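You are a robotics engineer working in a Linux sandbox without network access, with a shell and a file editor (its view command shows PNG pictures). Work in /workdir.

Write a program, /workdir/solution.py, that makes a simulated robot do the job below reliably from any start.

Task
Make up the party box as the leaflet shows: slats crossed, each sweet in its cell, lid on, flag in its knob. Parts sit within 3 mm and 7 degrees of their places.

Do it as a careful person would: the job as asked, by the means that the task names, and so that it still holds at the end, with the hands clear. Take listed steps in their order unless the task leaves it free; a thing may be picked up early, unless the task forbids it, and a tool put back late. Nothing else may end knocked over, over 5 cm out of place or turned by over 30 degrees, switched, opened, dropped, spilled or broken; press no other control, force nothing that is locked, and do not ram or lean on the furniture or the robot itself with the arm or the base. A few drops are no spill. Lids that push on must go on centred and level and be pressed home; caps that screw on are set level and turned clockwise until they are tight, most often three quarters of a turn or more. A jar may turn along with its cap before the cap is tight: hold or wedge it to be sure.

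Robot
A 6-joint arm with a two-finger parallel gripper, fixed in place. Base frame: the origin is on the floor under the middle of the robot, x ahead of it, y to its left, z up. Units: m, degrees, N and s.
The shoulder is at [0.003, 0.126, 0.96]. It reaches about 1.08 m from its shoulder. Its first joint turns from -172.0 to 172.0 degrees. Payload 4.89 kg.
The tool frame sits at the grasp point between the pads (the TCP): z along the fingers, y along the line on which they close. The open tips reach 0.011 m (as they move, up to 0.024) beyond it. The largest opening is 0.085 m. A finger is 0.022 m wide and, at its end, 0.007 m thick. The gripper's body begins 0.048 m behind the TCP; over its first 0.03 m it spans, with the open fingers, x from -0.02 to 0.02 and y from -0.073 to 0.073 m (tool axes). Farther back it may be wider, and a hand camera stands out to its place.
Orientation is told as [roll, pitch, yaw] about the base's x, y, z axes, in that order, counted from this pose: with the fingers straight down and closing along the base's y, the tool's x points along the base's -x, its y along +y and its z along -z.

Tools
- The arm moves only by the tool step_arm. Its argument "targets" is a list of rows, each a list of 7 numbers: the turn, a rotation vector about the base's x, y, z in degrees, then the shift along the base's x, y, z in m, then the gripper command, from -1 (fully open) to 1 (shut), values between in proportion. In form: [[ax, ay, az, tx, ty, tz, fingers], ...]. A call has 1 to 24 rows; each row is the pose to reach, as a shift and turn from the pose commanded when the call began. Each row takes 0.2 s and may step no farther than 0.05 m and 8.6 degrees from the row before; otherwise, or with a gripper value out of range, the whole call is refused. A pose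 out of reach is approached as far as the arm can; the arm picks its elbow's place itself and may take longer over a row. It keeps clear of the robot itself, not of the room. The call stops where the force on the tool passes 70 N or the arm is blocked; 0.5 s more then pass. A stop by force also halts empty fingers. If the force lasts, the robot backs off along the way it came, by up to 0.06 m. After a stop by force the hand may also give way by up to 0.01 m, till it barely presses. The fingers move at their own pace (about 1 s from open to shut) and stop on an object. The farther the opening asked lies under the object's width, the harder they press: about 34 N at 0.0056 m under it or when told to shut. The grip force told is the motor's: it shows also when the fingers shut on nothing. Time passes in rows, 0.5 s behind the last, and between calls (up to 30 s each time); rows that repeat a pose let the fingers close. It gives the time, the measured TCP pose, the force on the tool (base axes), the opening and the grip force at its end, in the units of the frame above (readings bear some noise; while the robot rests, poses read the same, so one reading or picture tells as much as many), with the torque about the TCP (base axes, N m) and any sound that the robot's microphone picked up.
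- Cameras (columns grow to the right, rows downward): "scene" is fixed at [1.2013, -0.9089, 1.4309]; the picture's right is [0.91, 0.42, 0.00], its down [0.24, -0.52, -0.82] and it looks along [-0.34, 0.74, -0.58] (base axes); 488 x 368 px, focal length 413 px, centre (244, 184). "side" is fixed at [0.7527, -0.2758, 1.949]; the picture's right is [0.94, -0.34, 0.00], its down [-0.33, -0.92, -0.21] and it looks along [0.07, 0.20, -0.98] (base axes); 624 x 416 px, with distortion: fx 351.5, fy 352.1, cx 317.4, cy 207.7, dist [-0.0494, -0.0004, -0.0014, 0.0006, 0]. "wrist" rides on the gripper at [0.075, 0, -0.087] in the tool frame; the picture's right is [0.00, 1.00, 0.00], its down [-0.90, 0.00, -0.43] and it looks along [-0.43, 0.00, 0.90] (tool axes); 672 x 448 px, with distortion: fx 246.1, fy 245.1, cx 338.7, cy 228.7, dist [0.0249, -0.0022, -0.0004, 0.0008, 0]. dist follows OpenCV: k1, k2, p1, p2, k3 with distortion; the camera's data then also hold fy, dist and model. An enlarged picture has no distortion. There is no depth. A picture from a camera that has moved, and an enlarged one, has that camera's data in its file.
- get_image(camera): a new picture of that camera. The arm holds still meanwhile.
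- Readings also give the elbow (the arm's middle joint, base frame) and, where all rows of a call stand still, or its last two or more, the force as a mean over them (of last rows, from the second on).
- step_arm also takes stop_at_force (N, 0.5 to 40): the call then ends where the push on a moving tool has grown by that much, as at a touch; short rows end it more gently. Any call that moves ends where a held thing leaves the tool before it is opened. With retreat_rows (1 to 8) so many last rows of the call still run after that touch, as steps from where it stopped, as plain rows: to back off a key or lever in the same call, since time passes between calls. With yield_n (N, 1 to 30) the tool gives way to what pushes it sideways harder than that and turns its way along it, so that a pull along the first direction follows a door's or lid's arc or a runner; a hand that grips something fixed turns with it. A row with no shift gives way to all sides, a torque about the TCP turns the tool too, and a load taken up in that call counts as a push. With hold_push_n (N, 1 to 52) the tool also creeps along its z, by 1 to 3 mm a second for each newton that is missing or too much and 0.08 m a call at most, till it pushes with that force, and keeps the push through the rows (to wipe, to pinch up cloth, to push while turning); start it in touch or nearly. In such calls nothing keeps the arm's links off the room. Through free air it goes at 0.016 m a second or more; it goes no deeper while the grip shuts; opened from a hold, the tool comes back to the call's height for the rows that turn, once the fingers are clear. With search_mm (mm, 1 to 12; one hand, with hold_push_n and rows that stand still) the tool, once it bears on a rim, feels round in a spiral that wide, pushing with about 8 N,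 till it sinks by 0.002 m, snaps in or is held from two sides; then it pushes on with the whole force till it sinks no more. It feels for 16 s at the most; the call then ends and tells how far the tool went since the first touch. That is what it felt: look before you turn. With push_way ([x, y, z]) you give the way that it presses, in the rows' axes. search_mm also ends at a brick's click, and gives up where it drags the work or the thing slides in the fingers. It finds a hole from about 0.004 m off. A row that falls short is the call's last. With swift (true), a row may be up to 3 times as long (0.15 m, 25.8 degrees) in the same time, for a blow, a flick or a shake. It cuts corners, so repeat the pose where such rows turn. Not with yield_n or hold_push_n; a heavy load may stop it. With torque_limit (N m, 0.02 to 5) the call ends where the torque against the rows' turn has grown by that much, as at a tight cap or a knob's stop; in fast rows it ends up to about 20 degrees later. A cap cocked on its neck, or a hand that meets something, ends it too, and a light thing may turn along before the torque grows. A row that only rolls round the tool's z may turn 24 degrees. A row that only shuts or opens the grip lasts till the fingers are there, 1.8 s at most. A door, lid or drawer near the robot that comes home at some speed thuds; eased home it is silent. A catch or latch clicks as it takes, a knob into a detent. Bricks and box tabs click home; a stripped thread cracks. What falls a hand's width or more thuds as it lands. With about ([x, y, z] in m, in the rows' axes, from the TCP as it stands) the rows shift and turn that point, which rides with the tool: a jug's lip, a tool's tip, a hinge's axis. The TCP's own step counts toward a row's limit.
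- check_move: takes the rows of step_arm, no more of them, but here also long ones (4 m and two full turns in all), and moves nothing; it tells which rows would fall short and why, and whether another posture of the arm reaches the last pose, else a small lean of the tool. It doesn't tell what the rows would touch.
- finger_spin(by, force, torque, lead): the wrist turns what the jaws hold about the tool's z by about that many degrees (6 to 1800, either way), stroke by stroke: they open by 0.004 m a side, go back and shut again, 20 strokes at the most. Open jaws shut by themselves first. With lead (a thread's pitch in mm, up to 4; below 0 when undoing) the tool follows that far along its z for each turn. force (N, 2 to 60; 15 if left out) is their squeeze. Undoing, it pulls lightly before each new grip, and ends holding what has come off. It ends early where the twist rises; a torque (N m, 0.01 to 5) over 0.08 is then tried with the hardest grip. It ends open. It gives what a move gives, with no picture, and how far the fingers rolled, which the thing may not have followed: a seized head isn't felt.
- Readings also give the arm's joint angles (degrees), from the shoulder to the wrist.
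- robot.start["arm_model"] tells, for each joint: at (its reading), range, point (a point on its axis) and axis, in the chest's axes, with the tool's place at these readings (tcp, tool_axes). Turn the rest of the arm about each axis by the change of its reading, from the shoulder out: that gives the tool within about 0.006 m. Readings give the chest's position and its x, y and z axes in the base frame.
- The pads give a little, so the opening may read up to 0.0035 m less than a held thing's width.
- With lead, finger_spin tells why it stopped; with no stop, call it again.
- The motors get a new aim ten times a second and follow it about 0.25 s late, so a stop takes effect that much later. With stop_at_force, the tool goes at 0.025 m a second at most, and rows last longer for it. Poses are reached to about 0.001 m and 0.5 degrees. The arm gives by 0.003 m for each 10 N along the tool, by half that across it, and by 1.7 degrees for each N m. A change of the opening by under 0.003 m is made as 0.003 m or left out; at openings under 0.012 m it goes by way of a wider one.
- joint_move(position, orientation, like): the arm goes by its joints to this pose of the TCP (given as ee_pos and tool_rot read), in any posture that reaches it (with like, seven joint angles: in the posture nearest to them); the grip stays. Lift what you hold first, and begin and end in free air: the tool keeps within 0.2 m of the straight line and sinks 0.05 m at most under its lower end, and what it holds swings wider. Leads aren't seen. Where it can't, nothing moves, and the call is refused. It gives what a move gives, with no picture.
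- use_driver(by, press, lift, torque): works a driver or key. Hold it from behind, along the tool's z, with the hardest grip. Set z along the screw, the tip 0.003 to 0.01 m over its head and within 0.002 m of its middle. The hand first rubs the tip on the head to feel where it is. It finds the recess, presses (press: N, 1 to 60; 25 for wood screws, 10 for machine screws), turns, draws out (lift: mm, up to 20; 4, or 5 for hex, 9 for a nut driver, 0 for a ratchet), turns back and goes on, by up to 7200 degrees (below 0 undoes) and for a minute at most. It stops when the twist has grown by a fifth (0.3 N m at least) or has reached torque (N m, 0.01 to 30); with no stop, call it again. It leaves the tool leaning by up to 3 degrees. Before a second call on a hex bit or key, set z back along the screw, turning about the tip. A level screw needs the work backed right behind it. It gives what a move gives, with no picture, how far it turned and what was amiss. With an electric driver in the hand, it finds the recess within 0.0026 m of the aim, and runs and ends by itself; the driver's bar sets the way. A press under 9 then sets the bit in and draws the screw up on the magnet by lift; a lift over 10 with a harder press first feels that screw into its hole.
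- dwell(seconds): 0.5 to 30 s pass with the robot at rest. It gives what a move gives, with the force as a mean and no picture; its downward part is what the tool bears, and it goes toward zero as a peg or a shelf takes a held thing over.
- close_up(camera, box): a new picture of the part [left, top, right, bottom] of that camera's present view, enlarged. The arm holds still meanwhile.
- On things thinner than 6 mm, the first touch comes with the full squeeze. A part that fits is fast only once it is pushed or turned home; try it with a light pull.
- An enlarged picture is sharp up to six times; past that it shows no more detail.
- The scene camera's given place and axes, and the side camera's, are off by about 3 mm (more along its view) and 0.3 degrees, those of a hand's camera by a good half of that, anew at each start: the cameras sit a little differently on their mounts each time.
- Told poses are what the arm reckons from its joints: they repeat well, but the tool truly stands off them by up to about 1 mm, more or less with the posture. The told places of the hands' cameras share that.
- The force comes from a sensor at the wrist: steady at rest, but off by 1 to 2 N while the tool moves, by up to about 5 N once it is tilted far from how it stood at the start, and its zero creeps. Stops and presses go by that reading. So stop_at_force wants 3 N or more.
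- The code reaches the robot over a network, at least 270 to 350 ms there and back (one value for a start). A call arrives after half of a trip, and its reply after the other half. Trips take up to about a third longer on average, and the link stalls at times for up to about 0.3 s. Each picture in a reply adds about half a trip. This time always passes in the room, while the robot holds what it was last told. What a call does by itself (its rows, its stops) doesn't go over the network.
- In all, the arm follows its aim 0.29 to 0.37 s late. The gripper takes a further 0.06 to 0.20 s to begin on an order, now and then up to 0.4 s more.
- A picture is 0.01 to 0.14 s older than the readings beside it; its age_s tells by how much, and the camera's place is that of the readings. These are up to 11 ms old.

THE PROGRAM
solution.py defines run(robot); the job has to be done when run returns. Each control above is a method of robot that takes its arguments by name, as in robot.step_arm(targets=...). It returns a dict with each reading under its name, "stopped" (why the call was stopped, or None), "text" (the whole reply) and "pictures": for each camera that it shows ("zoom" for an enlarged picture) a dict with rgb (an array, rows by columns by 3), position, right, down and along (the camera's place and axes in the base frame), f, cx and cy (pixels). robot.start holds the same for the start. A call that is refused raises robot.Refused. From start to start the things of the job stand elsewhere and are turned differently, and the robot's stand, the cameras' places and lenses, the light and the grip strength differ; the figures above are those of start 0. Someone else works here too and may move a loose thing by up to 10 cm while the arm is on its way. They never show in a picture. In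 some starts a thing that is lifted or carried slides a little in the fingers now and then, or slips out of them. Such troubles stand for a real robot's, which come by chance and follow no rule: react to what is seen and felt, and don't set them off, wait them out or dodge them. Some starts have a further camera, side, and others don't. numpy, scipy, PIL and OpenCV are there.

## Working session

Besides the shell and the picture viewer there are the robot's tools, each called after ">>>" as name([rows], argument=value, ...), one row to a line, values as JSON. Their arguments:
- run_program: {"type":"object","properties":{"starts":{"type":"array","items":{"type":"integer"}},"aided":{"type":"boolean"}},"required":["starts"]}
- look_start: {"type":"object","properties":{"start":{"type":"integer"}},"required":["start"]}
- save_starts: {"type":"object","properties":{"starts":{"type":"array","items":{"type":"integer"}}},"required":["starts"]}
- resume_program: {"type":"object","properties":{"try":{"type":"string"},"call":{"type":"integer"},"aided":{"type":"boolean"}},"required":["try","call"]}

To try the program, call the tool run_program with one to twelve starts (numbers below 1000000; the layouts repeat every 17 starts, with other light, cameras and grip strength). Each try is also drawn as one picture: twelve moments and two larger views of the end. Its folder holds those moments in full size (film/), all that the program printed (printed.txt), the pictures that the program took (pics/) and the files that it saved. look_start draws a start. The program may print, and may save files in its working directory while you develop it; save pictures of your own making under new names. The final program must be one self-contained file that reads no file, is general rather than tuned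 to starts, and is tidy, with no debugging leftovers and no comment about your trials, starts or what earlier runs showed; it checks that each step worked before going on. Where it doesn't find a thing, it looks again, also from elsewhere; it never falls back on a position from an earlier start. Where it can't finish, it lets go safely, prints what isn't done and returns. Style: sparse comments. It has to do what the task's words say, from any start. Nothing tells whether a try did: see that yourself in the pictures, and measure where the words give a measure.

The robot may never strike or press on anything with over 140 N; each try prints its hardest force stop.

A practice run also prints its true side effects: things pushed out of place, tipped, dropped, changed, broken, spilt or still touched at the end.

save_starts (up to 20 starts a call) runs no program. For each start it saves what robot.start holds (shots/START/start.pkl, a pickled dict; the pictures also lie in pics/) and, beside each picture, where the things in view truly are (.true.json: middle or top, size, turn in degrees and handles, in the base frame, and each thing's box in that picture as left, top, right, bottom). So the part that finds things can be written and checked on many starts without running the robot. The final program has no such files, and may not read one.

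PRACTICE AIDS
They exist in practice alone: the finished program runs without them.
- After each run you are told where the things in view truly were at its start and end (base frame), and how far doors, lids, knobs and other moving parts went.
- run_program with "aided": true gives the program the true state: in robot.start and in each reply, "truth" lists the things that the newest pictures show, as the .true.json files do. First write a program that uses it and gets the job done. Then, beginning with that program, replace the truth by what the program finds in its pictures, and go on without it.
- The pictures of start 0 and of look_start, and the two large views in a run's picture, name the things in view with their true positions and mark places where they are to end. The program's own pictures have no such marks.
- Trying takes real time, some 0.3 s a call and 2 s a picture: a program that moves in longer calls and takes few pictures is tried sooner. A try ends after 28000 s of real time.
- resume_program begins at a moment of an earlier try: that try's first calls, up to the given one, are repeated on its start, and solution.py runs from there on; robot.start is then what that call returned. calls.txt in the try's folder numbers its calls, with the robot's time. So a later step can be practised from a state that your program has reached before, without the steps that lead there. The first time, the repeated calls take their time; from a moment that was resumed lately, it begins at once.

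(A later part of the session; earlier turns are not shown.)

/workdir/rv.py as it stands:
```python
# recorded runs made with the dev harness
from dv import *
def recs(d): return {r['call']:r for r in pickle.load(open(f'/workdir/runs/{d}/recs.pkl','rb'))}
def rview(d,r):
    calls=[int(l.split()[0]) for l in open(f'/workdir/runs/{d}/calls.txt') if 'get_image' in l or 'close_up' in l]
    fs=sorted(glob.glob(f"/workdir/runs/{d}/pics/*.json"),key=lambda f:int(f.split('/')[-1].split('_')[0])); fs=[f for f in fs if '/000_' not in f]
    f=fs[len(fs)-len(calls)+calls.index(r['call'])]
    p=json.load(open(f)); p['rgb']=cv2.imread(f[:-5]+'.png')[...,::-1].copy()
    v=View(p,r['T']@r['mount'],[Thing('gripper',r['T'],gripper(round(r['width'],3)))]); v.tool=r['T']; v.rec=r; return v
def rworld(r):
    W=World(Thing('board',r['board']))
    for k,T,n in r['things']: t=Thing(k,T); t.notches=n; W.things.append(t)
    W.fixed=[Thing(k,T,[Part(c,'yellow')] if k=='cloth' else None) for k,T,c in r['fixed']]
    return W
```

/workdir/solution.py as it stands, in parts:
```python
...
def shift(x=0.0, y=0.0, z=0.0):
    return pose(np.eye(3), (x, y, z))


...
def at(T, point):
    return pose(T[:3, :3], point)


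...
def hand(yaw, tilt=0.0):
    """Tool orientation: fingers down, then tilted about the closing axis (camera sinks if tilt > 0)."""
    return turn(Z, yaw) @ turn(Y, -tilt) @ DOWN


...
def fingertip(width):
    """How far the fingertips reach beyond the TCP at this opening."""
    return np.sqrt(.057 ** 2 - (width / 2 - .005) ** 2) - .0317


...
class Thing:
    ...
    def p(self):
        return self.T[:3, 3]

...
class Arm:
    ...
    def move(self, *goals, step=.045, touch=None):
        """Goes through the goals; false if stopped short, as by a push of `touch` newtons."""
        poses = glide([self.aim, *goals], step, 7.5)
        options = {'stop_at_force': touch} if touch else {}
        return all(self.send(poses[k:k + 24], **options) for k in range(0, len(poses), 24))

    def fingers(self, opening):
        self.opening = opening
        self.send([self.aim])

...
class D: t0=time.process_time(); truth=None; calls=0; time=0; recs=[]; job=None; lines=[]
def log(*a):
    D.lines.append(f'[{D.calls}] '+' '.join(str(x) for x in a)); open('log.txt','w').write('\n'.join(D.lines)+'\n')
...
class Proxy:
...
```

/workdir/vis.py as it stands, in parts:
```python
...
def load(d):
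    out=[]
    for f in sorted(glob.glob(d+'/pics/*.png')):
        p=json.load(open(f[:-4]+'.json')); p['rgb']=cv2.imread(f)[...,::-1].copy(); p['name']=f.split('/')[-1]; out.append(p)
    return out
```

>>> run_program(starts=[3,10,0,12], aided=true)

```text
start 3: the program ran to its end; ended at 630 s after 237 calls; force stops 0; side effects: none; picture: runs/019_start3/film.png
truly, at the start (base frame, m): divider slat middle [0.76, 0.165, 0.764], turned 180.0 degrees; divider slat middle [0.76, 0.205, 0.764], turned 180.0 degrees; divider slat middle [0.76, 0.245, 0.764], turned 180.0 degrees; divider slat middle [0.76, 0.285, 0.764], turned 180.0 degrees; chocolate sweet middle [0.76, -0.262, 0.769], turned -98.0 degrees; chocolate sweet middle [0.749, 0.349, 0.757], turned 173.0 degrees; chocolate sweet middle [0.68, 0.025, 0.769], turned 90.0 degrees; chocolate sweet middle [0.891, 0.018, 0.769], turned -48.0 degrees; coconut sweet middle [0.97, 0.053, 0.757], turned 156.0 degrees; coconut sweet middle [0.75, 0.025, 0.769], turned 90.0 degrees; peanut fudge middle [0.82, 0.025, 0.768], turned 90.0 degrees; peanut fudge middle [0.647, 0.107, 0.768], turned 126.0 degrees; strawberry sweet middle [0.75, 0.095, 0.769], turned 90.0 degrees; window lid middle [0.834, -0.464, 0.785], turned 64.0 degrees; little flag middle [0.71, -0.293, 0.794], turned 90.0 degrees; sweets leaflet middle [0.51, -0.13, 0.873], turned 90.0 degrees
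truly, at the end (base frame, m): divider slat middle [0.767, 0.177, 0.759], turned -180.0 degrees; divider slat middle [0.797, -0.132, 0.77], turned 90.0 degrees; divider slat middle [0.76, 0.245, 0.764], turned 180.0 degrees; divider slat middle [0.76, 0.285, 0.764], turned 180.0 degrees; chocolate sweet middle [0.76, -0.262, 0.769], turned -98.0 degrees; chocolate sweet middle [0.749, 0.349, 0.757], turned 173.0 degrees; chocolate sweet middle [0.68, 0.025, 0.769], turned 90.0 degrees; chocolate sweet middle [0.891, 0.018, 0.769], turned -48.0 degrees; coconut sweet middle [0.97, 0.053, 0.757], turned 156.0 degrees; coconut sweet middle [0.75, 0.025, 0.769], turned 90.0 degrees; peanut fudge middle [0.82, 0.025, 0.768], turned 90.0 degrees; peanut fudge middle [0.647, 0.107, 0.768], turned 126.0 degrees; strawberry sweet middle [0.75, 0.095, 0.769], turned 90.0 degrees; window lid middle [0.834, -0.464, 0.785], turned 64.0 degrees; little flag middle [0.71, -0.294, 0.794], turned 90.0 degrees; yellow t-shirt middle [0.512, 0.246, 0.772], its own corners (two of the hem, then the upper outer ends) [[0.591, 0.25, 0.741], [0.519, 0.242, 0.741], [0.463, 0.344, 0.741], [0.567, 0.169, 0.741]], the middle of its top edge [0.428, 0.269, 0.745], 20% lying open
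Starting over from what is there: it slipped out of the fingers
Starting over from what is there: the slat does not go in
Starting over from what is there: the slat does not go in
Starting over from what is there: the slat could not be gripped
Starting over from what is there: the slat does not go in

start 10: the program ran to its end; ended at 1382 s after 521 calls; force stops 0; side effects: none; picture: runs/019_start10/film.png
truly, at the start (base frame, m): divider slat middle [0.71, 0.115, 0.764], turned -180.0 degrees; divider slat middle [0.71, 0.155, 0.764], turned -180.0 degrees; divider slat middle [0.71, 0.195, 0.764], turned -180.0 degrees; divider slat middle [0.71, 0.235, 0.764], turned -180.0 degrees; chocolate sweet middle [0.918, -0.167, 0.757], turned -135.0 degrees; chocolate sweet middle [0.588, -0.09, 0.769], turned 1.0 degrees; chocolate sweet middle [0.63, -0.025, 0.769], turned 90.0 degrees; chocolate sweet middle [0.84, -0.43, 0.769], turned -66.0 degrees; coconut sweet middle [0.918, -0.009, 0.757], turned 50.0 degrees; coconut sweet middle [0.616, 0.029, 0.769], turned 6.0 degrees; peanut fudge middle [0.723, -0.037, 0.768], turned 121.0 degrees; peanut fudge middle [0.698, 0.074, 0.768], turned -67.0 degrees; strawberry sweet middle [0.742, 0.288, 0.757], turned 59.0 degrees; window lid middle [0.654, -0.542, 0.785], turned 39.0 degrees; little flag middle [0.66, -0.342, 0.794], turned 90.0 degrees; sweets leaflet middle [0.459, -0.18, 0.873], turned 90.0 degrees
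truly, at the end (base frame, m): divider slat middle [0.805, -0.181, 0.77], turned -90.0 degrees; divider slat middle [0.748, -0.182, 0.77], turned 90.0 degrees; divider slat middle [0.777, -0.21, 0.77], turned -180.0 degrees; divider slat middle [0.776, -0.153, 0.77], turned -180.0 degrees; chocolate sweet middle [0.831, -0.237, 0.775], turned -141.0 degrees; chocolate sweet middle [0.72, -0.125, 0.775], turned -24.0 degrees; chocolate sweet middle [0.83, -0.126, 0.775], turned 80.0 degrees; chocolate sweet middle [0.722, -0.238, 0.775], turned -123.0 degrees; coconut sweet middle [0.832, -0.181, 0.775], turned 136.0 degrees; coconut sweet middle [0.722, -0.183, 0.775], turned 64.0 degrees; peanut fudge middle [0.776, -0.237, 0.774], turned 122.0 degrees; peanut fudge middle [0.776, -0.126, 0.774], turned -27.0 degrees; strawberry sweet middle [0.777, -0.183, 0.775], turned -33.0 degrees; window lid middle [0.654, -0.542, 0.785], turned 39.0 degrees; little flag middle [0.66, -0.344, 0.794], turned 90.0 degrees; sweets box middle [0.776, -0.182, 0.768], turned 90.0 degrees
Starting over from what is there: no way to move the slat
Starting over from what is there: no way to move the slat
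Starting over from what is there: no way to move the slat
Starting over from what is there: no way to move the slat
Starting over from what is there: the slat could not be gripped

start 0: the program ran to its end; ended at 459 s after 133 calls; force stops 0; side effects: none; picture: runs/019_start0/film.png
truly, at the start (base frame, m): divider slat middle [0.76, 0.165, 0.764], turned 180.0 degrees; divider slat middle [0.76, 0.205, 0.764], turned 180.0 degrees; divider slat middle [0.76, 0.245, 0.764], turned 180.0 degrees; divider slat middle [0.76, 0.285, 0.764], turned 180.0 degrees; chocolate sweet middle [0.996, -0.081, 0.756], turned -71.0 degrees; chocolate sweet middle [0.668, -0.059, 0.769], turned 89.0 degrees; chocolate sweet middle [0.833, 0.082, 0.769], turned -92.0 degrees; chocolate sweet middle [0.889, -0.318, 0.769], turned -67.0 degrees; coconut sweet middle [0.905, 0.088, 0.769], turned -165.0 degrees; coconut sweet middle [0.682, 0.006, 0.769], turned -168.0 degrees; peanut fudge middle [0.754, 0.017, 0.768], turned 59.0 degrees; peanut fudge middle [0.641, 0.125, 0.768], turned -5.0 degrees; strawberry sweet middle [0.767, 0.08, 0.769], turned -91.0 degrees; window lid middle [0.764, -0.491, 0.785], turned 87.0 degrees; little flag middle [0.71, -0.293, 0.794], turned 90.0 degrees; yellow t-shirt middle [0.512, 0.246, 0.772], its own corners (two of the hem, then the upper outer ends) [[0.591, 0.25, 0.741], [0.519, 0.242, 0.741], [0.463, 0.344, 0.741], [0.567, 0.169, 0.741]], the middle of its top edge [0.428, 0.269, 0.745], 20% lying open
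truly, at the end (base frame, m): divider slat middle [0.797, -0.131, 0.77], turned 90.0 degrees; divider slat middle [0.76, 0.205, 0.764], turned 180.0 degrees; divider slat middle [0.76, 0.245, 0.764], turned 180.0 degrees; divider slat middle [0.76, 0.285, 0.764], turned 180.0 degrees; chocolate sweet middle [0.996, -0.081, 0.756], turned -71.0 degrees; chocolate sweet middle [0.668, -0.059, 0.769], turned 89.0 degrees; chocolate sweet middle [0.833, 0.082, 0.769], turned -92.0 degrees; chocolate sweet middle [0.889, -0.318, 0.769], turned -67.0 degrees; coconut sweet middle [0.905, 0.088, 0.769], turned -165.0 degrees; coconut sweet middle [0.682, 0.006, 0.769], turned -168.0 degrees; peanut fudge middle [0.754, 0.017, 0.768], turned 59.0 degrees; peanut fudge middle [0.641, 0.125, 0.768], turned -5.0 degrees; strawberry sweet middle [0.767, 0.08, 0.769], turned -91.0 degrees; window lid middle [0.764, -0.491, 0.785], turned 87.0 degrees; little flag middle [0.71, -0.293, 0.794], turned 90.0 degrees; sweets box middle [0.825, -0.131, 0.768], turned 90.0 degrees
Starting over from what is there: no way to move the slat
Starting over from what is there: no way to move the slat
Starting over from what is there: no way to move the slat
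Starting over from what is there: no way to move the slat
Starting over from what is there: no way to move the slat

start 12: the program ran to its end; ended at 915 s after 373 calls; force stops 0; side effects: none; picture: runs/019_start12/film.png
truly, at the start (base frame, m): divider slat middle [0.86, 0.165, 0.764], turned -180.0 degrees; divider slat middle [0.86, 0.205, 0.764], turned -180.0 degrees; divider slat middle [0.86, 0.245, 0.764], turned -180.0 degrees; divider slat middle [0.86, 0.285, 0.764], turned -180.0 degrees; chocolate sweet middle [1.072, -0.046, 0.757], turned 99.0 degrees; chocolate sweet middle [0.908, 0.125, 0.769], turned 101.0 degrees; chocolate sweet middle [0.78, -0.045, 0.769], turned 29.0 degrees; chocolate sweet middle [1.002, -0.422, 0.769], turned -39.0 degrees; coconut sweet middle [1.094, 0.044, 0.757], turned 166.0 degrees; coconut sweet middle [0.864, 0.024, 0.769], turned 125.0 degrees; peanut fudge middle [0.92, 0.025, 0.768], turned 90.0 degrees; peanut fudge middle [0.748, 0.102, 0.768], turned -143.0 degrees; strawberry sweet middle [0.85, 0.095, 0.769], turned 90.0 degrees; window lid middle [0.85, -0.45, 0.785], turned 90.0 degrees; little flag middle [0.81, -0.292, 0.794], turned 90.0 degrees; sweets leaflet middle [0.61, -0.13, 0.873], turned 90.0 degrees
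truly, at the end (base frame, m): divider slat middle [0.95, -0.132, 0.77], turned 90.0 degrees; divider slat middle [0.894, -0.133, 0.77], turned 90.0 degrees; divider slat middle [0.86, 0.245, 0.764], turned -180.0 degrees; divider slat middle [0.86, 0.285, 0.764], turned -180.0 degrees; chocolate sweet middle [1.072, -0.046, 0.757], turned 99.0 degrees; chocolate sweet middle [0.908, 0.125, 0.769], turned 101.0 degrees; chocolate sweet middle [0.78, -0.045, 0.769], turned 29.0 degrees; chocolate sweet middle [1.002, -0.422, 0.769], turned -39.0 degrees; coconut sweet middle [1.094, 0.044, 0.757], turned 166.0 degrees; coconut sweet middle [0.864, 0.024, 0.769], turned 125.0 degrees; peanut fudge middle [0.92, 0.025, 0.768], turned 90.0 degrees; peanut fudge middle [0.748, 0.102, 0.768], turned -143.0 degrees; strawberry sweet middle [0.85, 0.095, 0.769], turned 90.0 degrees; window lid middle [0.85, -0.45, 0.785], turned 90.0 degrees; little flag middle [0.81, -0.294, 0.794], turned 90.0 degrees; sweets box middle [0.922, -0.133, 0.768], turned 90.0 degrees
Starting over from what is there: the slat does not go in
Starting over from what is there: no way to move the slat
Starting over from what is there: no way to move the slat
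Starting over from what is there: the slat does not go in
Starting over from what is there: no way to move the slat
```

```bash
cd /workdir; for s in 3 0 12; do echo "--- $s"; grep -v "^  \|^Trace" runs/019_start$s/log.txt | cut -c1-250 | grep -v survey | head -48; done
```

```text
--- 3
[21] calib [-1.7 -0.8 -0.4] board z 0.7524 box e0.3,-0.3,0.4 y0.0 t0/0 m0.87
[26]  box box e-0.1,-0.3,1.4 y0.0 t0/0 m0.90
[31]  insp slat e0.1,0.1,0.5 y-0.0 t0/0 m0.86 n0.7
[31] == slat [0.76  0.205 0.765] T0 -> 0 [ 0.853 -0.13   0.771] yaw -0,-90 tilt -0,0 w0.003 c1.5 t=90
[38] STOP stopped in row 6: the held thing left the tool; the commande
[38] SETBACK in pick it slipped out of the fingers ['slat e0.1,0.1,0.5 y-0.0 t0/0 m0.86']
[55]  box box e0.2,0.1,1.3 y0.0 t0/0 m0.89
[60]  insp slat e0.0,0.1,0.9 y0.0 t0/0 m0.88 n1.5
[60] == slat [0.76  0.205 0.765] T0 -> 1 [ 0.797 -0.13   0.771] yaw 0,-90 tilt 0,0 w0.003 c0.8 t=176
[66]  pick slat e0.0,0.1,0.9 y0.0 t0/0 m0.88 w 0.0029 31.1
[68]  sight slat e-0.1,0.4,0.1 y0.1 t0/0 m0.57 d [-0.5  0.1  0.7] -0.2 box e0.2,-0.5,0.5 y-0.0 t0/0 m0.86
[71]  lower -0.3 [0.1, 1.0, 1.0]
[78]  box box e0.2,-0.3,0.7 y0.1 t0/0 m0.89 slat e-0.2,-0.7,3.3 y-0.2 t1/0 m0.79 off1:-0.4,-0.3,3.1 TRUE 0.0,0.0,0.5
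[83]  insp slat e-18.9,-0.2,1.2 y-0.0 t0/0 m0.73 n0.0
[83] == slat [0.741 0.165 0.765] T0 -> 0 [ 0.853 -0.131  0.77 ] yaw -0,-90 tilt -0,0 w0.003 c1.0 t=232
[89]  pick slat e-18.9,-0.2,1.2 y-0.0 t0/0 m0.73 w 0.0029 30.6
[91]  sight slat e0.2,18.8,1.0 y0.5 t0/0 m0.45 d [0.1 0.1 0.3] -0.2 box e0.4,-0.9,0.2 y0.1 t0/0 m0.83
[94]  lower 12.0 [0.1, 0.4, 0.4]
[97]  sight slat e-0.5,20.1,-3.3 y0.4 t0/10 m0.56 d [ 0.  -0.   0.4] -0.6 box e0.2,-0.7,0.4 y0.0 t0/0 m0.84
[100]  lower 11.5 [0.2, 0.4, 1.5]
[103]  sight slat e0.2,20.2,-3.8 y0.4 t1/10 m0.55 d [-0.  -0.   0.7] -0.8 box e0.5,-0.1,0.3 y-0.0 t0/0 m0.84
[106]  lower 10.8 [0.0, 0.7, 1.5]
[109]  sight slat e-20.3,-0.3,-5.3 y0.1 t0/10 m0.56 d [-0.   0.   0.7] -0.3 box m0.84
[110]  lower 1.0 [3.9, 0.8, 5.4]
[112] SETBACK in carry_out the slat does not go in []
[129]  box box e0.2,0.4,1.3 y0.0 t0/0 m0.88 slat e0.2,-0.6,0.8 y0.0 t0/0 m0.83 off1:0.0,0.0,0.0 TRUE 0.0,1.0,0.5
[134]  insp slat e-20.2,0.6,0.8 y-0.1 t0/0 m0.75 n0.1
[134] == slat [0.743 0.165 0.765] T0 -> 0 [ 0.853 -0.132  0.771] yaw -0,-90 tilt 0,0 w0.003 c1.3 t=368
[140]  pick slat e-20.2,0.6,0.8 y-0.1 t0/0 m0.75 w 0.0029 31.0
[142]  sight slat e0.3,20.2,-0.0 y0.3 t1/0 m0.45 d [0.  0.1 0.3] -0.2 box e0.4,0.0,0.3 y-0.0 t0/0 m0.84
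[145]  lower 10.3 [0.2, 0.6, 0.7]
[148]  sight slat e0.7,20.2,-5.2 y0.2 t0/10 m0.58 d [0.  0.  0.4] -0.5 box e0.7,-0.1,0.2 y-0.0 t0/0 m0.84
[151]  lower 9.8 [-0.1, 0.9, 0.7]
[154]  sight slat e-0.4,20.2,-5.1 y0.2 t0/10 m0.57 d [-0.   0.   0.4] -0.5 box e0.3,0.0,0.4 y-0.1 t0/0 m0.84
[157]  lower 9.0 [-0.1, 0.3, 1.1]
[160]  sight slat e-20.6,0.5,-6.4 y-0.1 t0/10 m0.58 d [0.  0.  0.8] -0.3 box m0.84
[161]  lower 1.3 [4.0, 0.1, 6.1]
[163] SETBACK in carry_out the slat does not go in []
[179]  box box e0.6,0.5,1.4 y0.2 t0/0 m0.87 slat e0.3,-2.2,23.1 y-0.3 t5/0 m0.74 off1:-0.2,-1.6,22.1 TRUE 0.0,1.0,0.5
[179] == slat [ 0.797 -0.133  0.793] T5 -> 1 [ 0.798 -0.132  0.771] yaw 90,90 tilt 5,0 w0.003 c0.0 t=483
[186] SETBACK in pick the slat could not be gripped ['slat e0.3,-2.2,23.1 y-0.3 t5/0 m0.74']
[203]  box box e0.3,0.6,1.1 y0.0 t0/0 m0.88 slat e0.1,0.7,-2.8 y-0.2 t2/0 m0.80 off1:-0.2,1.1,-3.4 TRUE 0.0,1.0,0.5
[208]  insp slat e-17.4,0.4,1.0 y0.0 t0/0 m0.75 n0.1
[208] == slat [0.749 0.164 0.765] T0 -> 0 [ 0.853 -0.131  0.771] yaw 0,-90 tilt -0,0 w0.003 c1.0 t=562
[214]  pick slat e-17.4,0.4,1.0 y0.0 t0/0 m0.75 w 0.0029 30.4
[216]  sight slat e0.3,17.7,0.7 y0.3 t0/0 m0.51 d [0.1 0.1 0.3] 0.1 box e0.6,-0.1,0.2 y-0.0 t0/0 m0.82
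[219]  lower 11.9 [0.3, 1.2, 1.0]
[222]  sight slat e0.1,18.0,-4.0 y0.4 t0/10 m0.54 d [-0.  -0.   0.9] -0.7 box e-0.4,-0.2,0.3 y0.1 t0/0 m0.83
--- 0
[21] calib [ 0.8  0.  -1.6] board z 0.7517 box e-0.7,-0.4,-0.3 y-0.1 t0/0 m0.76
[26]  box box e-0.1,-0.3,0.9 y0.1 t0/0 m0.84
[30]  insp slat e-0.4,-0.3,-0.0 y-0.0 t0/0 m0.84 n0.7
[30] == slat [0.76  0.165 0.764] T0 -> 0 [ 0.853 -0.13   0.77 ] yaw -0,-90 tilt 0,0 w0.003 c1.4 t=89
[36]  pick slat e-0.4,-0.3,-0.0 y-0.0 t0/0 m0.84 w 0.0029 28.6
[38]  sight slat e0.0,-0.2,-1.3 y0.2 t1/0 m0.62 d [-0.6  0.   1.3] -0.3 box e-0.1,-1.2,-0.4 y-0.1 t0/0 m0.80
[41]  lower -0.5 [-1.7, 0.6, 7.5]
[48]  box box e-0.0,-0.1,0.7 y-0.2 t0/0 m0.84 slat e0.2,1.3,7.3 y-0.3 t4/0 m0.78 off0:0.2,0.5,7.1 TRUE 0.0,-1.0,0.5
[48] == slat [ 0.853 -0.132  0.777] T4 -> 1 [ 0.797 -0.132  0.77 ] yaw 90,90 tilt -4,0 w0.003 c0.0 t=133
[54]  pick slat e0.2,1.3,7.3 y-0.3 t4/0 m0.78 w 0.0029 28.1
[56]  sight slat e-0.3,0.7,3.8 y-0.3 t0/4 m0.71 d [-0.1  0.   3. ] -0.5 box e-0.2,0.6,-0.5 y-0.3 t0/0 m0.80
[59]  lower 4.7 [-0.5, -0.2, 0.8]
[66]  box box e-0.5,0.1,0.6 y-0.4 t0/0 m0.86 slat e-0.5,0.8,-2.7 y-0.3 t2/0 m0.80 off1:-0.1,0.6,-2.8 TRUE 0.0,0.0,0.5
[66] SETBACK in advance no way to move the slat []
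[83]  box box e-0.7,0.3,0.7 y-0.3 t0/0 m0.84 slat e-0.8,0.3,3.2 y-0.3 t0/0 m0.81 off1:-0.1,-0.1,2.9 TRUE 0.0,0.0,0.5
[83] SETBACK in advance no way to move the slat []
[99]  box box e-0.4,0.6,0.9 y-0.3 t0/0 m0.85 slat e-0.4,0.7,0.4 y-0.3 t0/0 m0.80 off1:0.0,0.0,0.0 TRUE 0.0,0.0,0.5
[99] SETBACK in advance no way to move the slat []
[116]  box box e-0.5,0.4,0.5 y-0.4 t0/0 m0.82 slat e-0.4,1.2,2.4 y-0.3 t179/0 m0.78 off1:0.1,0.6,2.4 TRUE 0.0,0.0,0.5
[116] SETBACK in advance no way to move the slat []
[133]  box box e-0.2,0.2,0.7 y-0.3 t0/0 m0.85 slat e-0.4,0.6,3.2 y-0.3 t0/0 m0.80 off1:-0.2,0.3,3.0 TRUE 0.0,0.0,0.5
[133] SETBACK in advance no way to move the slat []
[133] Traceback (most recent call last):
<run_path>.Setback: no way to move the slat

During handling of the above exception, another exception occurred:

<run_path>.Abort

[133] END [1] t 457.8 cpu 182
--- 12
[22] calib [0.9 0.9 0.9] board z 0.7529 box e0.5,-0.4,0.9 y0.1 t0/0 m0.89
[27]  box box e0.5,-0.6,1.0 y0.1 t0/0 m0.84
[32]  insp slat e0.0,-0.2,0.8 y0.1 t0/0 m0.83 n0.7
[32] == slat [0.86  0.165 0.765] T0 -> 0 [ 0.954 -0.131  0.77 ] yaw 0,-90 tilt 0,0 w0.003 c1.3 t=93
[38]  pick slat e0.0,-0.2,0.8 y0.1 t0/0 m0.83 w 0.0027 19.0
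[40]  sight slat e0.3,-0.7,0.6 y0.1 t0/0 m0.57 d [-0.6 -0.   0.6] -0.1 box e0.2,-0.5,0.8 y0.1 t0/0 m0.85
[43]  lower -0.3 [-1.3, 0.1, 5.6]
[50]  box box e0.2,-0.1,1.0 y0.0 t0/0 m0.89 slat e-0.1,-0.4,4.8 y0.0 t1/0 m0.78 off0:-0.3,0.7,4.3 TRUE -0.0,1.0,0.5
[50] == slat [ 0.953 -0.131  0.775] T1 -> 0 [ 0.953 -0.132  0.77 ] yaw 90,90 tilt 1,0 w0.003 c0.3 t=136
[56]  pick slat e-0.1,-0.4,4.8 y0.0 t1/0 m0.78 w 0.0027 19.1
[58]  sight slat e-0.0,-0.2,4.1 y-0.0 t1/1 m0.67 d [-0.3 -0.   0.9] 0.8 box e0.4,-0.2,0.7 y0.1 t0/0 m0.85
[61]  lower 3.6 [-0.6, 0.1, 0.5]
[68]  box box e0.6,-0.2,1.0 y0.1 t0/0 m0.89 slat e0.4,-1.5,1.6 y-0.0 t1/0 m0.82 off0:-0.1,-0.4,1.1 TRUE -0.0,1.0,0.5
[73]  insp slat e0.0,0.2,0.5 y0.1 t0/0 m0.87 n2.5
[73] == slat [0.86  0.205 0.764] T0 -> 1 [ 0.897 -0.132  0.77 ] yaw 0,-90 tilt -0,0 w0.003 c1.0 t=187
[79]  pick slat e0.0,0.2,0.5 y0.1 t0/0 m0.87 w 0.0027 18.9
[81]  sight slat e0.6,0.1,0.5 y0.4 t0/1 m0.60 d [-0.5 -0.  -0.6] -0.2 box e0.4,0.2,0.7 y0.1 t0/0 m0.83
[84]  lower 0.7 [-0.6, 0.1, 6.9]
[91]  box box e0.3,-0.3,1.2 y0.3 t0/0 m0.88 slat e0.5,0.1,-3.1 y0.3 t2/0 m0.83 off1:0.2,0.6,-3.8 TRUE 0.0,0.0,0.5
[91] == slat [ 0.897 -0.133  0.767] T2 -> 1 [ 0.896 -0.133  0.771] yaw 90,90 tilt -2,0 w0.003 c0.4 t=227
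[97]  pick slat e0.5,0.1,-3.1 y0.3 t2/0 m0.83 w 0.0027 19.5
[99]  sight slat e0.7,0.1,-1.6 y0.3 t0/2 m0.69 d [ 0.4 -0.1 -1.4] 0.0 box e0.9,-0.4,0.8 y0.3 t0/0 m0.83
[102]  lower 10.1 [-0.2, 0.5, 0.7]
[105]  sight slat e0.7,-0.7,-2.8 y0.1 t0/9 m0.67 d [-0.  -0.   0.4] -0.8 box e0.2,-0.4,0.8 y0.3 t0/0 m0.85
[108]  lower 9.7 [-0.5, 0.3, 0.4]
[111]  sight slat e0.7,-0.2,-2.7 y-0.4 t1/9 m0.69 d [-0.2 -0.   0.1] -0.8 box e0.7,-0.2,0.8 y0.5 t0/0 m0.85
[114]  lower 9.4 [-0.3, 0.4, 0.7]
[117]  sight slat e0.3,0.8,-3.4 y0.4 t2/6 m0.67 d [-0.9 -0.  -0.2] -0.5 box e-0.3,-0.2,0.8 y-0.5 t0/0 m0.85
[118]  lower 12.7 [-0.6, 0.4, 0.9]
[120] SETBACK in carry_out the slat does not go in []
[138]  box box e0.4,-0.6,1.0 y0.5 t0/0 m0.88 slat e0.5,-5.1,2.5 y-0.4 t170/0 m0.70 off0:0.1,-3.7,2.0 TRUE -0.0,1.0,0.5 slat e-0.3,0.3,-1.4 y0.5 t9/9 m0.84 off1:-1.6,1.1,11.1 TRUE -1.0,0.0,13.5
[138] == slat [ 0.896 -0.133  0.782] T9 -> 1 [ 0.897 -0.134  0.77 ] yaw 90,90 tilt 9,0 w0.003 c0.2 t=342
[144]  pick slat e-0.3,0.3,-1.4 y0.5 t9/9 m0.84 w 0.0027 18.8
[146]  sight slat e0.4,-0.1,0.6 y-0.4 t0/0 m0.68 d [ 0.1 -0.  -2. ] 0.1 box e0.3,-0.9,0.6 y0.3 t0/0 m0.81
[149]  lower 0.0 [-0.3, 0.4, 0.2]
[156]  box box e0.3,-0.5,1.0 y0.3 t0/0 m0.87 slat e0.4,-0.5,7.4 y0.3 t4/0 m0.76 off1:0.1,0.1,7.0 TRUE 0.0,0.0,0.5
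[156] == slat [ 0.897 -0.134  0.777] T4 -> 1 [ 0.897 -0.134  0.77 ] yaw -90,-90 tilt 4,0 w0.003 c0.1 t=379
[162]  pick slat e0.4,-0.5,7.4 y0.3 t4/0 m0.76 w 0.0027 18.4
[164]  sight slat e0.5,-1.2,6.7 y0.6 t0/3 m0.50 d [-0.9  0.   1.4] 0.2 box e0.6,-0.1,0.8 y0.2 t0/0 m0.85
[167]  lower 5.7 [-0.9, 0.6, 0.6]
[174]  box box e0.6,-0.6,0.7 y0.3 t0/0 m0.88 slat e0.6,0.2,0.2 y0.2 t0/0 m0.82 off1:0.0,0.0,0.0 TRUE 0.0,-1.0,0.5
[174] SETBACK in advance no way to move the slat []
[191]  box box e0.8,-0.9,1.5 y0.3 t0/0 m0.87 slat e1.2,9.2,1.2 y-1.2 t167/0 m0.67 off0:0.4,10.0,0.2 TRUE -0.0,0.0,0.5 slat e-0.5,-1.8,-4.0 y0.8 t4/0 m0.83 off1:-1.3,-1.8,-5.0 TRUE 0.0,-1.0,0.5
[191] == slat [ 0.897 -0.136  0.766] T4 -> 1 [ 0.898 -0.134  0.771] yaw 91,90 tilt -4,0 w0.003 c0.7 t=482
[197]  pick slat e-0.5,-1.8,-4.0 y0.8 t4/0 m0.83 w 0.0027 19.7
[199]  sight slat e0.5,-0.8,-3.8 y0.3 t0/4 m0.66 d [-1.1 -0.1 -0.3] 0.3 box e0.6,-0.5,0.7 y0.5 t0/0 m0.82
[202]  lower 8.3 [-0.9, 0.4, 1.4]
[205]  sight slat e0.1,-1.5,-3.7 y-0.3 t1/9 m0.68 d [ 0.3 -0.  -0.7] -0.9 box e0.9,-0.6,0.8 y-0.4 t0/0 m0.83
```

```bash
cd /workdir && grep -v "^  \|^Trace" runs/019_start10/log.txt | cut -c1-200 | grep -v "pick \(slat\|cho\|coc\|fud\|str\)\|lower" | sed 's/ t0\/0//g' | awk 'NR<8 || NR>22' | head -90; grep survey runs/019_start0/log.txt | cut -c1-140;  grep survey runs/019_start3/log.txt | cut -c1-140
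```

```text
[13] survey 17 leaf 0.61 | box 0.92 | lid 0.67 | flag 0.67 | slat 0.82 T169 | slat 0.78 | slat 0.73 | slat 0.72 | choc 0.79 | choc 0.78 | choc 0.73 | choc 0.69 | coco 0.76 | coco 0.64 | stra 0.65 | fu
[21] calib [ 0.6 -0.6  2. ] board z 0.7523 box e0.3,-0.7,0.3 y0.0 m0.85
[26]  box box e-0.1,-0.6,0.9 y-0.1 m0.87
[31]  insp slat e-0.1,0.0,0.7 y-0.0 m0.82 n0.7
[31] == slat [0.71  0.115 0.765] T0 -> 0 [ 0.803 -0.181  0.77 ] yaw -0,90 tilt -16,-16 w0.003 c4.8 t=92
[40]  sight slat e-0.2,-0.7,-0.0 y-0.3 t1/0 m0.66 d [-0.7  0.   1.3] -0.6 box e-0.0,-0.2,0.2 y0.0 m0.81
[50]  box box e0.5,-0.3,1.0 y0.1 m0.86 slat e0.5,-1.2,0.5 y0.1 m0.80 off0:0.0,0.0,0.0 TRUE 0.0,1.0,0.5
[141]  box box e0.4,-0.1,1.1 y0.4 m0.85 slat e0.7,0.5,2.7 y0.3 t1/0 m0.79 off1:0.3,0.7,2.1 TRUE 0.0,0.0,0.5
[146]  insp slat e0.4,-0.1,1.1 y0.0 t180/180 m0.87 n2.3
[146] == slat [0.71  0.235 0.765] T180 -> 2 [ 0.775 -0.153  0.771] yaw 0,0 tilt 0,0 w0.003 c0.6 t=480
[154]  sight slat e0.4,-0.2,-0.1 y0.4 t180/180 m0.69 d [-0.3 -0.   0.8] 0.4 box e1.1,-0.1,0.2 y0.3 m0.81
[164]  box box e0.0,-0.1,1.2 y0.2 m0.83 slat e0.9,-0.1,0.7 y0.2 t180/180 m0.78 off2:0.0,0.0,0.0 TRUE -1.0,0.0,0.5
[169]  insp slat e0.6,-0.3,0.9 y0.0 t180/180 m0.84 n0.7
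[169] == slat [0.711 0.195 0.765] T180 -> 3 [ 0.777 -0.209  0.771] yaw 0,0 tilt 0,0 w0.003 c0.3 t=534
[177]  sight slat e0.3,-0.7,0.7 y-0.0 t180/180 m0.67 d [-0.  -0.   0.3] 0.3 box e-0.0,-0.6,0.3 y0.2 m0.79
[187]  box box e-0.1,-1.1,1.4 y0.3 m0.84 slat e-1.9,-0.5,0.1 y0.1 t176/180 m0.77 off3:-1.9,-0.5,-0.8 TRUE 0.0,-1.0,0.5
[192]  insp choco e0.0,-0.2,0.6 m0.84 
[192] == chocolate [ 0.588 -0.09   0.77 ] T0 -> 6 [ 0.722 -0.126  0.8  ] yaw -155,-180 tilt 8,8 w0.037 c3.2 t=587
[201]  sight choco e-0.1,-0.2,1.2 m0.84 d [0. 0. 0.] 0.0 box m0.71
[210]  box box e0.3,-0.8,0.5 y0.3 m0.83 choco e0.6,-0.8,0.1 m0.78 off6:-0.4,0.3,0.1 TRUE -1.0,0.0,0.5
[215]  insp choco e0.0,-0.4,0.4 m0.84 
[215] == chocolate [ 0.63  -0.025  0.769] T0 -> 4 [ 0.834 -0.126  0.797] yaw -90,-90 tilt 0,0 w0.037 c1.8 t=640
[223]  sight choco e0.1,-0.1,0.6 t0/2 m0.84 d [0. 0. 0.] 0.0 box e-0.6,-2.4,0.5 y0.4 m0.69
[232]  box box e0.4,-0.8,0.5 y-0.6 m0.80 choco e0.3,0.2,0.4 m0.81 off4:-3.8,-1.4,0.3 TRUE -3.0,-3.0,0.5
[232] == centre chocolate
[242]  box box e0.2,-0.7,0.4 y-0.6 m0.83 choco e-0.3,-0.4,0.3 m0.79 off4:-2.0,-1.1,0.4 TRUE -1.0,-2.0,0.5
[242] == centre chocolate
[253]  box box e0.7,-0.7,1.1 y-0.6 m0.83 choco e0.1,-0.3,0.6 m0.78 off4:-2.1,-1.0,0.0 TRUE -1.0,-2.0,0.5
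[258]  insp choco e-0.1,-0.5,0.8 m0.83 
[258] == chocolate [ 0.84 -0.43  0.77] T0 -> 5 [ 0.834 -0.237  0.798] yaw 105,90 tilt 0,0 w0.037 c1.6 t=744
[266]  sight choco e-0.1,-0.6,-0.5 t0/6 m0.83 d [0. 0. 0.] 0.0 box e-0.1,0.1,0.2 y-0.5 m0.70
[275]  box box e0.5,-0.6,0.9 y0.3 m0.84 choco e0.3,-0.3,0.4 m0.81 off5:5.5,0.1,-0.0 TRUE 6.0,0.0,0.5
[275] == centre chocolate
[285]  box box e0.8,-0.8,1.1 y0.3 m0.84 choco e0.6,-0.6,0.6 m0.78 off5:2.5,-0.0,-0.0 TRUE 3.0,0.0,0.5
[285] == centre chocolate
[296]  box box e0.8,-0.7,1.0 y0.3 m0.84 choco e0.6,-0.4,0.8 m0.76 off5:2.5,0.0,0.4 TRUE 3.0,0.0,0.5
[296] == centre chocolate
[307]  box box e0.6,-0.6,0.7 y0.2 m0.84 choco e0.5,-0.3,0.2 m0.77 off5:2.6,0.0,0.1 TRUE 3.0,0.0,0.5
[307] == centre chocolate
[318]  box box e0.7,-1.0,0.8 y0.2 m0.85 choco e0.5,-0.7,0.2 m0.80 off5:2.6,0.1,-0.1 TRUE 3.0,0.0,0.5
[318] == chocolate [ 0.836 -0.238  0.775] T0 -> 7 [ 0.721 -0.238  0.784] yaw 45,0 tilt 0,0 w0.03 c11.2 t=886
[326]  sight choco e-0.4,-0.0,0.4 t0/1 m0.80 d [0. 0. 0.] 0.0 box m0.78
[335]  box box e0.8,-0.8,0.3 y0.3 m0.80 choco e0.3,-0.5,0.1 m0.82 off7:2.2,0.5,0.3 TRUE 3.0,0.0,0.5
[335] == centre chocolate
[345]  box box e0.4,-0.9,1.1 y0.2 m0.82 choco e0.3,-1.0,0.6 m0.79 off7:1.7,0.0,0.1 TRUE 2.0,0.0,0.5
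[350]  insp choco e0.3,-0.5,0.6 m0.81 
[350] == chocolate [ 0.918 -0.167  0.758] T0 -> 5 [ 0.833 -0.238  0.799] yaw -175,-180 tilt -4,-4 w0.037 c2.5 t=962
[358]  sight choco e0.7,-0.0,0.6 m0.81 d [0. 0. 0.] 0.0 box e-0.5,-0.7,0.5 y0.3 m0.76
[367]  box box e0.7,-0.9,0.8 y0.3 m0.81 choco e0.3,-0.3,0.7 m0.81 off5:-1.7,0.3,0.4 TRUE -1.0,0.0,0.5
[371]  insp cocon e0.4,-0.2,0.4 m0.74 
[371] == coconut [0.616 0.029 0.769] T0 -> 9 [ 0.721 -0.182  0.798] yaw -60,0 tilt 0,0 w0.037 c1.5 t=1012
[379]  sight cocon e0.5,-0.7,0.6 m0.74 d [0. 0. 0.] 0.0 box m0.67
[388]  box box e0.6,-0.3,0.4 y0.2 m0.80 cocon e-0.4,-0.8,-0.1 m0.62 off9:2.0,-3.3,0.0 TRUE 3.0,-3.0,0.5
[388] == centre coconut
[398]  box box e0.5,-0.0,0.5 y0.4 m0.78 cocon e-0.1,-0.6,0.2 m0.62 off9:1.4,-2.2,0.2 TRUE 2.0,-2.0,0.5
[398] == centre coconut
[409]  box box e0.6,0.1,0.7 y0.3 m0.81 cocon e-0.0,-0.5,0.3 m0.62 off9:1.4,-2.2,0.1 TRUE 2.0,-2.0,0.5
[409] == centre coconut
[420]  box box e0.6,0.0,0.3 y0.3 m0.79 cocon e-0.2,-0.8,0.3 m0.62 off9:1.2,-1.5,0.5 TRUE 2.0,-1.0,0.5
[425]  insp cocon e0.1,0.0,-0.7 m0.72 
[425] == coconut [ 0.918 -0.009  0.756] T0 -> 8 [ 0.833 -0.182  0.797] yaw 5,90 tilt 0,0 w0.037 c2.6 t=1143
[434]  sight cocon e0.3,-0.7,-0.4 m0.72 d [0. 0. 0.] 0.0 box e-0.2,0.2,0.4 y0.3 m0.69
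[443]  box box e0.6,-0.1,1.1 y0.3 m0.83 cocon e0.2,-0.7,0.7 m0.67 off8:-0.4,0.1,0.1 TRUE -0.0,1.0,0.5
[448]  insp straw e0.8,0.1,0.6 m0.68 
[448] == strawberry [0.743 0.288 0.758] T0 -> 10 [ 0.777 -0.182  0.798] yaw 95,0 tilt 0,0 w0.037 c1.3 t=1200
[456]  sight straw e0.2,-0.5,0.8 m0.68 d [0. 0. 0.] 0.0 box e1.0,-0.2,-0.1 y0.3 m0.77
[465]  box box e0.6,-0.1,1.3 y0.3 m0.80 straw e-0.3,0.6,1.1 m0.70 off10:0.1,-0.3,0.3 TRUE 1.0,-1.0,0.5
[470]  insp fudge e0.3,-0.1,1.5 m0.65 
[470] == fudge [0.698 0.074 0.769] T0 -> 11 [ 0.776 -0.126  0.798] yaw 50,90 tilt 0,0 w0.037 c1.4 t=1250
[478]  sight fudge e-0.2,-0.5,0.8 m0.65 d [0. 0. 0.] 0.0 box e0.4,-0.2,0.0 y0.4 m0.70
[487]  box box e0.5,-0.0,0.5 y0.2 m0.78 fudge e0.0,-0.9,1.6 m0.67 off11:-0.2,-0.9,0.6 TRUE 0.0,0.0,-0.5
[492]  insp fudge e-0.0,-0.2,1.7 m0.64 
[492] == fudge [ 0.723 -0.037  0.77 ] T0 -> 12 [ 0.777 -0.238  0.797] yaw 90,90 tilt 0,0 w0.037 c1.8 t=1300
[500]  sight fudge e0.4,-0.4,1.8 m0.64 d [0. 0. 0.] 0.0 box e0.8,0.9,0.1 y0.0 m0.69
[509]  box box e0.4,-0.4,0.8 y0.3 m0.79 fudge e-0.5,-1.3,1.9 m0.66 off12:-1.2,0.1,0.7 TRUE 0.0,1.0,-0.5
[514]  box box e0.6,-0.0,1.1 y0.3 m0.82 slat e0.5,0.3,2.0 y-0.8 t7/0 m0.72 off0:0.8,1.1,1.4 TRUE 1.0,1.0,0.5 slat e0.5,-1.0,0.6 y0.3 t180/180 m0.81 off2:0.0,0.0,0.0 TRUE 0.0,1.0,0.5 slat e1.6,0.2
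[514] == slat [ 0.75  -0.182  0.78 ] T11 -> None [0.805 0.021 0.811] yaw 89,89 tilt -15,11 w0.003 c13.8 t=1348
[521] SETBACK in pick the slat could not be gripped ['slat e1.6,0.2,10.1 y-1.0 t11/0 m0.71']
[521] Traceback (most recent call last):
<run_path>.Setback: the slat could not be gripped

During handling of the above exception, another exception occurred:

<run_path>.Abort

[521] END [2, 3, 4, 5, 6, 7, 8, 9, 10, 11, 12] t 1382.1 cpu 208
[13] survey 17 leaf 0.60 | box 0.88 | lid 0.67 | flag 0.64 T9 | slat 0.78 | slat 0.78 | slat 0.72 | slat 0.63 | choc 0.73 | choc 0.67 | choc
[78] survey 17 leaf 0.59 | box 0.84 | lid 0.70 | flag 0.74 | slat 0.83 | slat 0.82 | slat 0.82 | slat 0.66 | choc 0.69 | choc 0.67 | choc 0.
[94] survey 17 leaf 0.58 | box 0.87 | lid 0.66 | flag 0.64 | slat 0.84 | slat 0.83 T16 | slat 0.78 | slat 0.61 | choc 0.74 | choc 0.71 | cho
[111] survey 17 leaf 0.60 | box 0.85 | lid 0.69 | flag 0.70 | slat 0.82 | slat 0.77 | slat 0.77 | slat 0.60 | choc 0.75 | choc 0.69 | choc 0
[128] survey 17 leaf 0.59 | box 0.86 | lid 0.67 | flag 0.67 | slat 0.83 | slat 0.79 | slat 0.77 T171 | slat 0.64 | choc 0.74 | choc 0.73 | c
[13] survey 17 leaf 0.59 | box 0.91 | lid 0.63 | flag 0.64 | slat 0.82 T167 | slat 0.76 | slat 0.75 | slat 0.72 | choc 0.81 | choc 0.80 | ch
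[50] survey 17 leaf 0.58 | box 0.91 | lid 0.64 | flag 0.75 | slat 0.81 | slat 0.78 | slat 0.78 | slat 0.72 | choc 0.82 | choc 0.80 | choc 0.
[124] survey 17 leaf 0.52 | box 0.91 | lid 0.65 | flag 0.73 | slat 0.86 | slat 0.85 | slat 0.80 | slat 0.71 | choc 0.80 | choc 0.79 | choc 0
[174] survey 17 leaf 0.63 | box 0.90 | lid 0.68 | flag 0.68 T9 | slat 0.85 | slat 0.81 | slat 0.80 | slat 0.73 | choc 0.81 | choc 0.80 | cho
[198] survey 17 leaf 0.56 | box 0.89 | lid 0.66 | flag 0.72 | slat 0.85 | slat 0.85 | slat 0.82 | slat 0.70 | choc 0.81 | choc 0.80 | choc 0
```

```bash
cd /workdir && grep "pick \(cho\|coc\|fud\|str\)\|lower\|STOP\|FORCE" runs/019_start10/log.txt | awk -F'[][]' '$2>190' | sed 's/ t0\/0//g; s/e-*[0-9.]*,-*[0-9.]*,-*[0-9.]* //' | tr '\n' ';' ; sed -n 262,272p runs/019_start10/calls.txt | tr '\n' ';'; cat > t14.py <<'EOF'
from rv import *
d='019_start10'; R=recs(d)
ims=[]
for c in (201,223,266,326,358,379,434,456):
    r=R[c]; v=rview(d,r); ims.append(cv2.resize(v.rgb[110:370,190:490,::-1],None,fx=1.25,fy=1.25,interpolation=cv2.INTER_CUBIC)); cv2.putText(ims[-1],str(c),(5,20),0,.6,(255,255,255),2)
cv2.imwrite('m1.png',np.vstack([np.hstack(ims[i:i+4]) for i in range(0,len(ims),4)]))
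print([o for o in R[266]['truth'] if 'choc' in o['name']][:1] if isinstance(R[266]['truth'],list) else R[266]['truth'].keys())
EOF
python t14.py
```

```text
[199]  pick choco m0.84 w 0.0369 20.0;[203]  lower -0.1 [-0.2, 0.3, -1.0];[221]  pick choco m0.84 w 0.0369 20.1;[225]  lower -0.3 [-0.4, -0.1, -1.0];[234]  lower -0.6 [-0.3, 0.1, -0.4];[245]  lower 0.1 [-0.5, 0.3, -0.8];[264]  pick choco m0.83 w 0.0363 20.1;[268]  lower -1.0 [-0.3, -0.2, -1.0];[277]  lower -0.3 [-0.7, 0.1, -0.9];[288]  lower -0.1 [-0.5, 0.5, -0.8];[299]  lower 0.3 [-0.8, 0.0, -1.1];[310]  lower 0.2 [-0.8, 0.1, -1.0];[324]  pick choco m0.80 w 0.0303 16.2;[328]  lower 0.2 [-0.7, 0.3, -1.5];[337]  lower -0.1 [-0.6, 0.5, -1.4];[356]  pick choco m0.81 w 0.036 18.7;[360]  lower -0.3 [-0.4, 0.4, -1.1];[377]  pick cocon m0.74 w 0.0369 20.4;[381]  lower 0.3 [-0.7, 0.9, -1.4];[390]  lower 0.3 [-0.6, 0.4, -1.1];[401]  lower 0.9 [-0.3, 0.4, -1.1];[412]  lower -0.0 [-0.7, 0.2, -0.9];[432]  pick cocon m0.72 w 0.0369 20.2;[436]  lower -0.3 [-0.4, 0.6, -1.0];[454]  pick straw m0.68 w 0.0333 11.4;[458]  lower -0.3 [0.1, 0.9, -1.3];[476]  pick fudge m0.65 w 0.0357 19.5;[480]  lower -0.1 [-0.4, 0.6, -1.0];[498]  pick fudge m0.64 w 0.0351 19.2;[502]  lower -0.2 [-0.3, 1.1, -1.6];262 752.0 s step_arm;263 754.2 s step_arm;264 756.4 s step_arm;265 759.4 s step_arm;266 759.8 s get_image;267 762.3 s step_arm;268 765.1 s step_arm;269 767.2 s step_arm;270 769.2 s step_arm;271 771.4 s step_arm;272 771.8 s get_image;[{'name': 'chocolate sweet', 'centre': [0.918, -0.167, 0.757], 'size': [0.037, 0.037, 0.034], 'yaw': -135.0, 'tilt': 0, 'foot_top_z': [0.74, 0.774]}]
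```

View /workdir/m1.png

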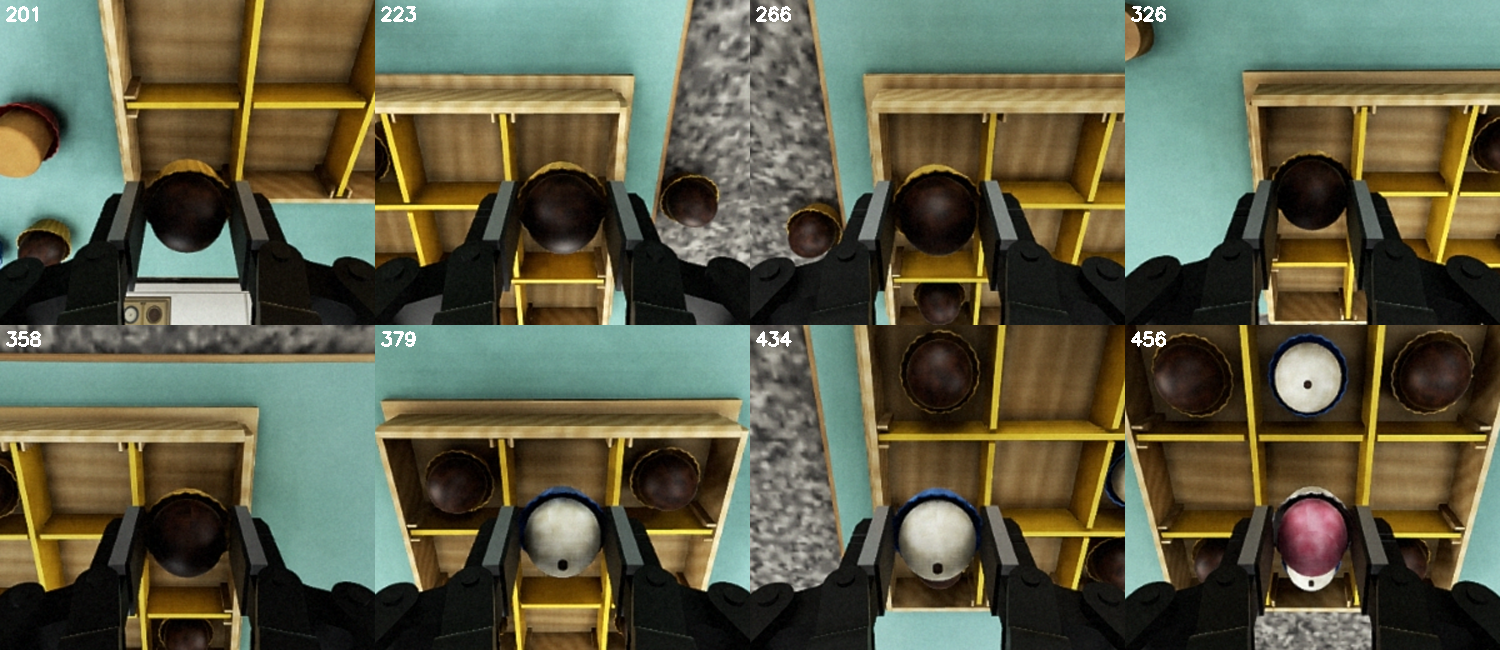

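```bash
cd /workdir && python - <<'EOF'
import json
for o in json.load(open('shots/3/pics/000_scene.true.json')) if isinstance(json.load(open('shots/3/pics/000_scene.true.json')),list) else json.load(open('shots/3/pics/000_scene.true.json'))['things']:
    if any(k in o['name'] for k in ('straw','fudge','coco')): print(o['name'],o['size'])
EOF
cat > x1.py <<'EOF'
def run(robot):
    robot=Proxy(robot); A=Arm(robot)
    def truth(kind,p):
        r=robot.get_image(camera='wrist'); T=r['truth']; T=T['things'] if isinstance(T,dict) else T
        c=[o for o in T if kind in o['name']]
        o=min(c,key=lambda o:norm(p-o['centre'])); return np.array(o['centre']),o['tilt']
    A.move(at(A.aim,(*A.aim[:2,3],1.0)))
    for kind,p0 in (('chocolate',np.array([.891,.018,.769])),('fudge',np.array([.82,.025,.768])),('strawberry',np.array([.75,.095,.769]))):
        yaw=0; H=hand(yaw)
        A.opening=.055; A.move(at(H,(*A.aim[:2,3],.9)),at(H,p0+(0,0,.07))); p,_=truth(kind,p0)
        for h,w in ((.0273,.0245),(.0273,.019),(.025,.022)):
            out=[]
            for off in (.003,-.006,.005):
                c=p+(0,off,0); A.opening=.048; T=at(H,(*c[:2],.752+h+fingertip(.0245))); A.move(shift(0,0,.03)@T); A.move(T,step=.006); A.fingers(w); wd,gf=A.width,D.last['grip_force']
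                A.fingers(.048); A.move(shift(0,0,.05)@T,step=.02); p,tl=truth(kind,p); out.append(f"{((p-c)[:2]*1000).round(0)} w{wd*1000:.1f} f{gf:.0f}")
            log('nudge',kind,h,w,*out)
        for d,h,w in ((.007,.014,.039),(.007,.014,.0405),(.007,.020,.05),(.003,.010,.039),(.003,.016,.05)):
            out=[]
            for k in range(6 if kind=='chocolate' else 3):
                z=.752+.014-d+fingertip(.037); T=at(H,(*p[:2],z)); A.opening=.052
                A.move(shift(0,0,.035)@T); A.move(T,step=.008); A.fingers(.029); wd=A.width
                G=at(H,(*p0[:2],z+h)); A.move(shift(0,0,.03)@T,shift(0,0,.016)@G,G,step=.008)
                A.fingers(w); A.move(shift(0,0,.05)@G,step=.012); p,tl=truth(kind,p0); out.append(f"{((p-p0)[:2]*1000).round(0)}"+(f"T{tl}" if tl else ''))
            log('drop',kind,d,h,w,*out,wd)
EOF
cat src/*.py x1.py > solution.py; python -c "import runpy; runpy.run_path('solution.py')"
```

```text
coconut sweet [0.037, 0.037, 0.034]
coconut sweet [0.037, 0.037, 0.034]
peanut fudge [0.037, 0.037, 0.033]
peanut fudge [0.037, 0.037, 0.033]
strawberry sweet [0.037, 0.037, 0.034]
```

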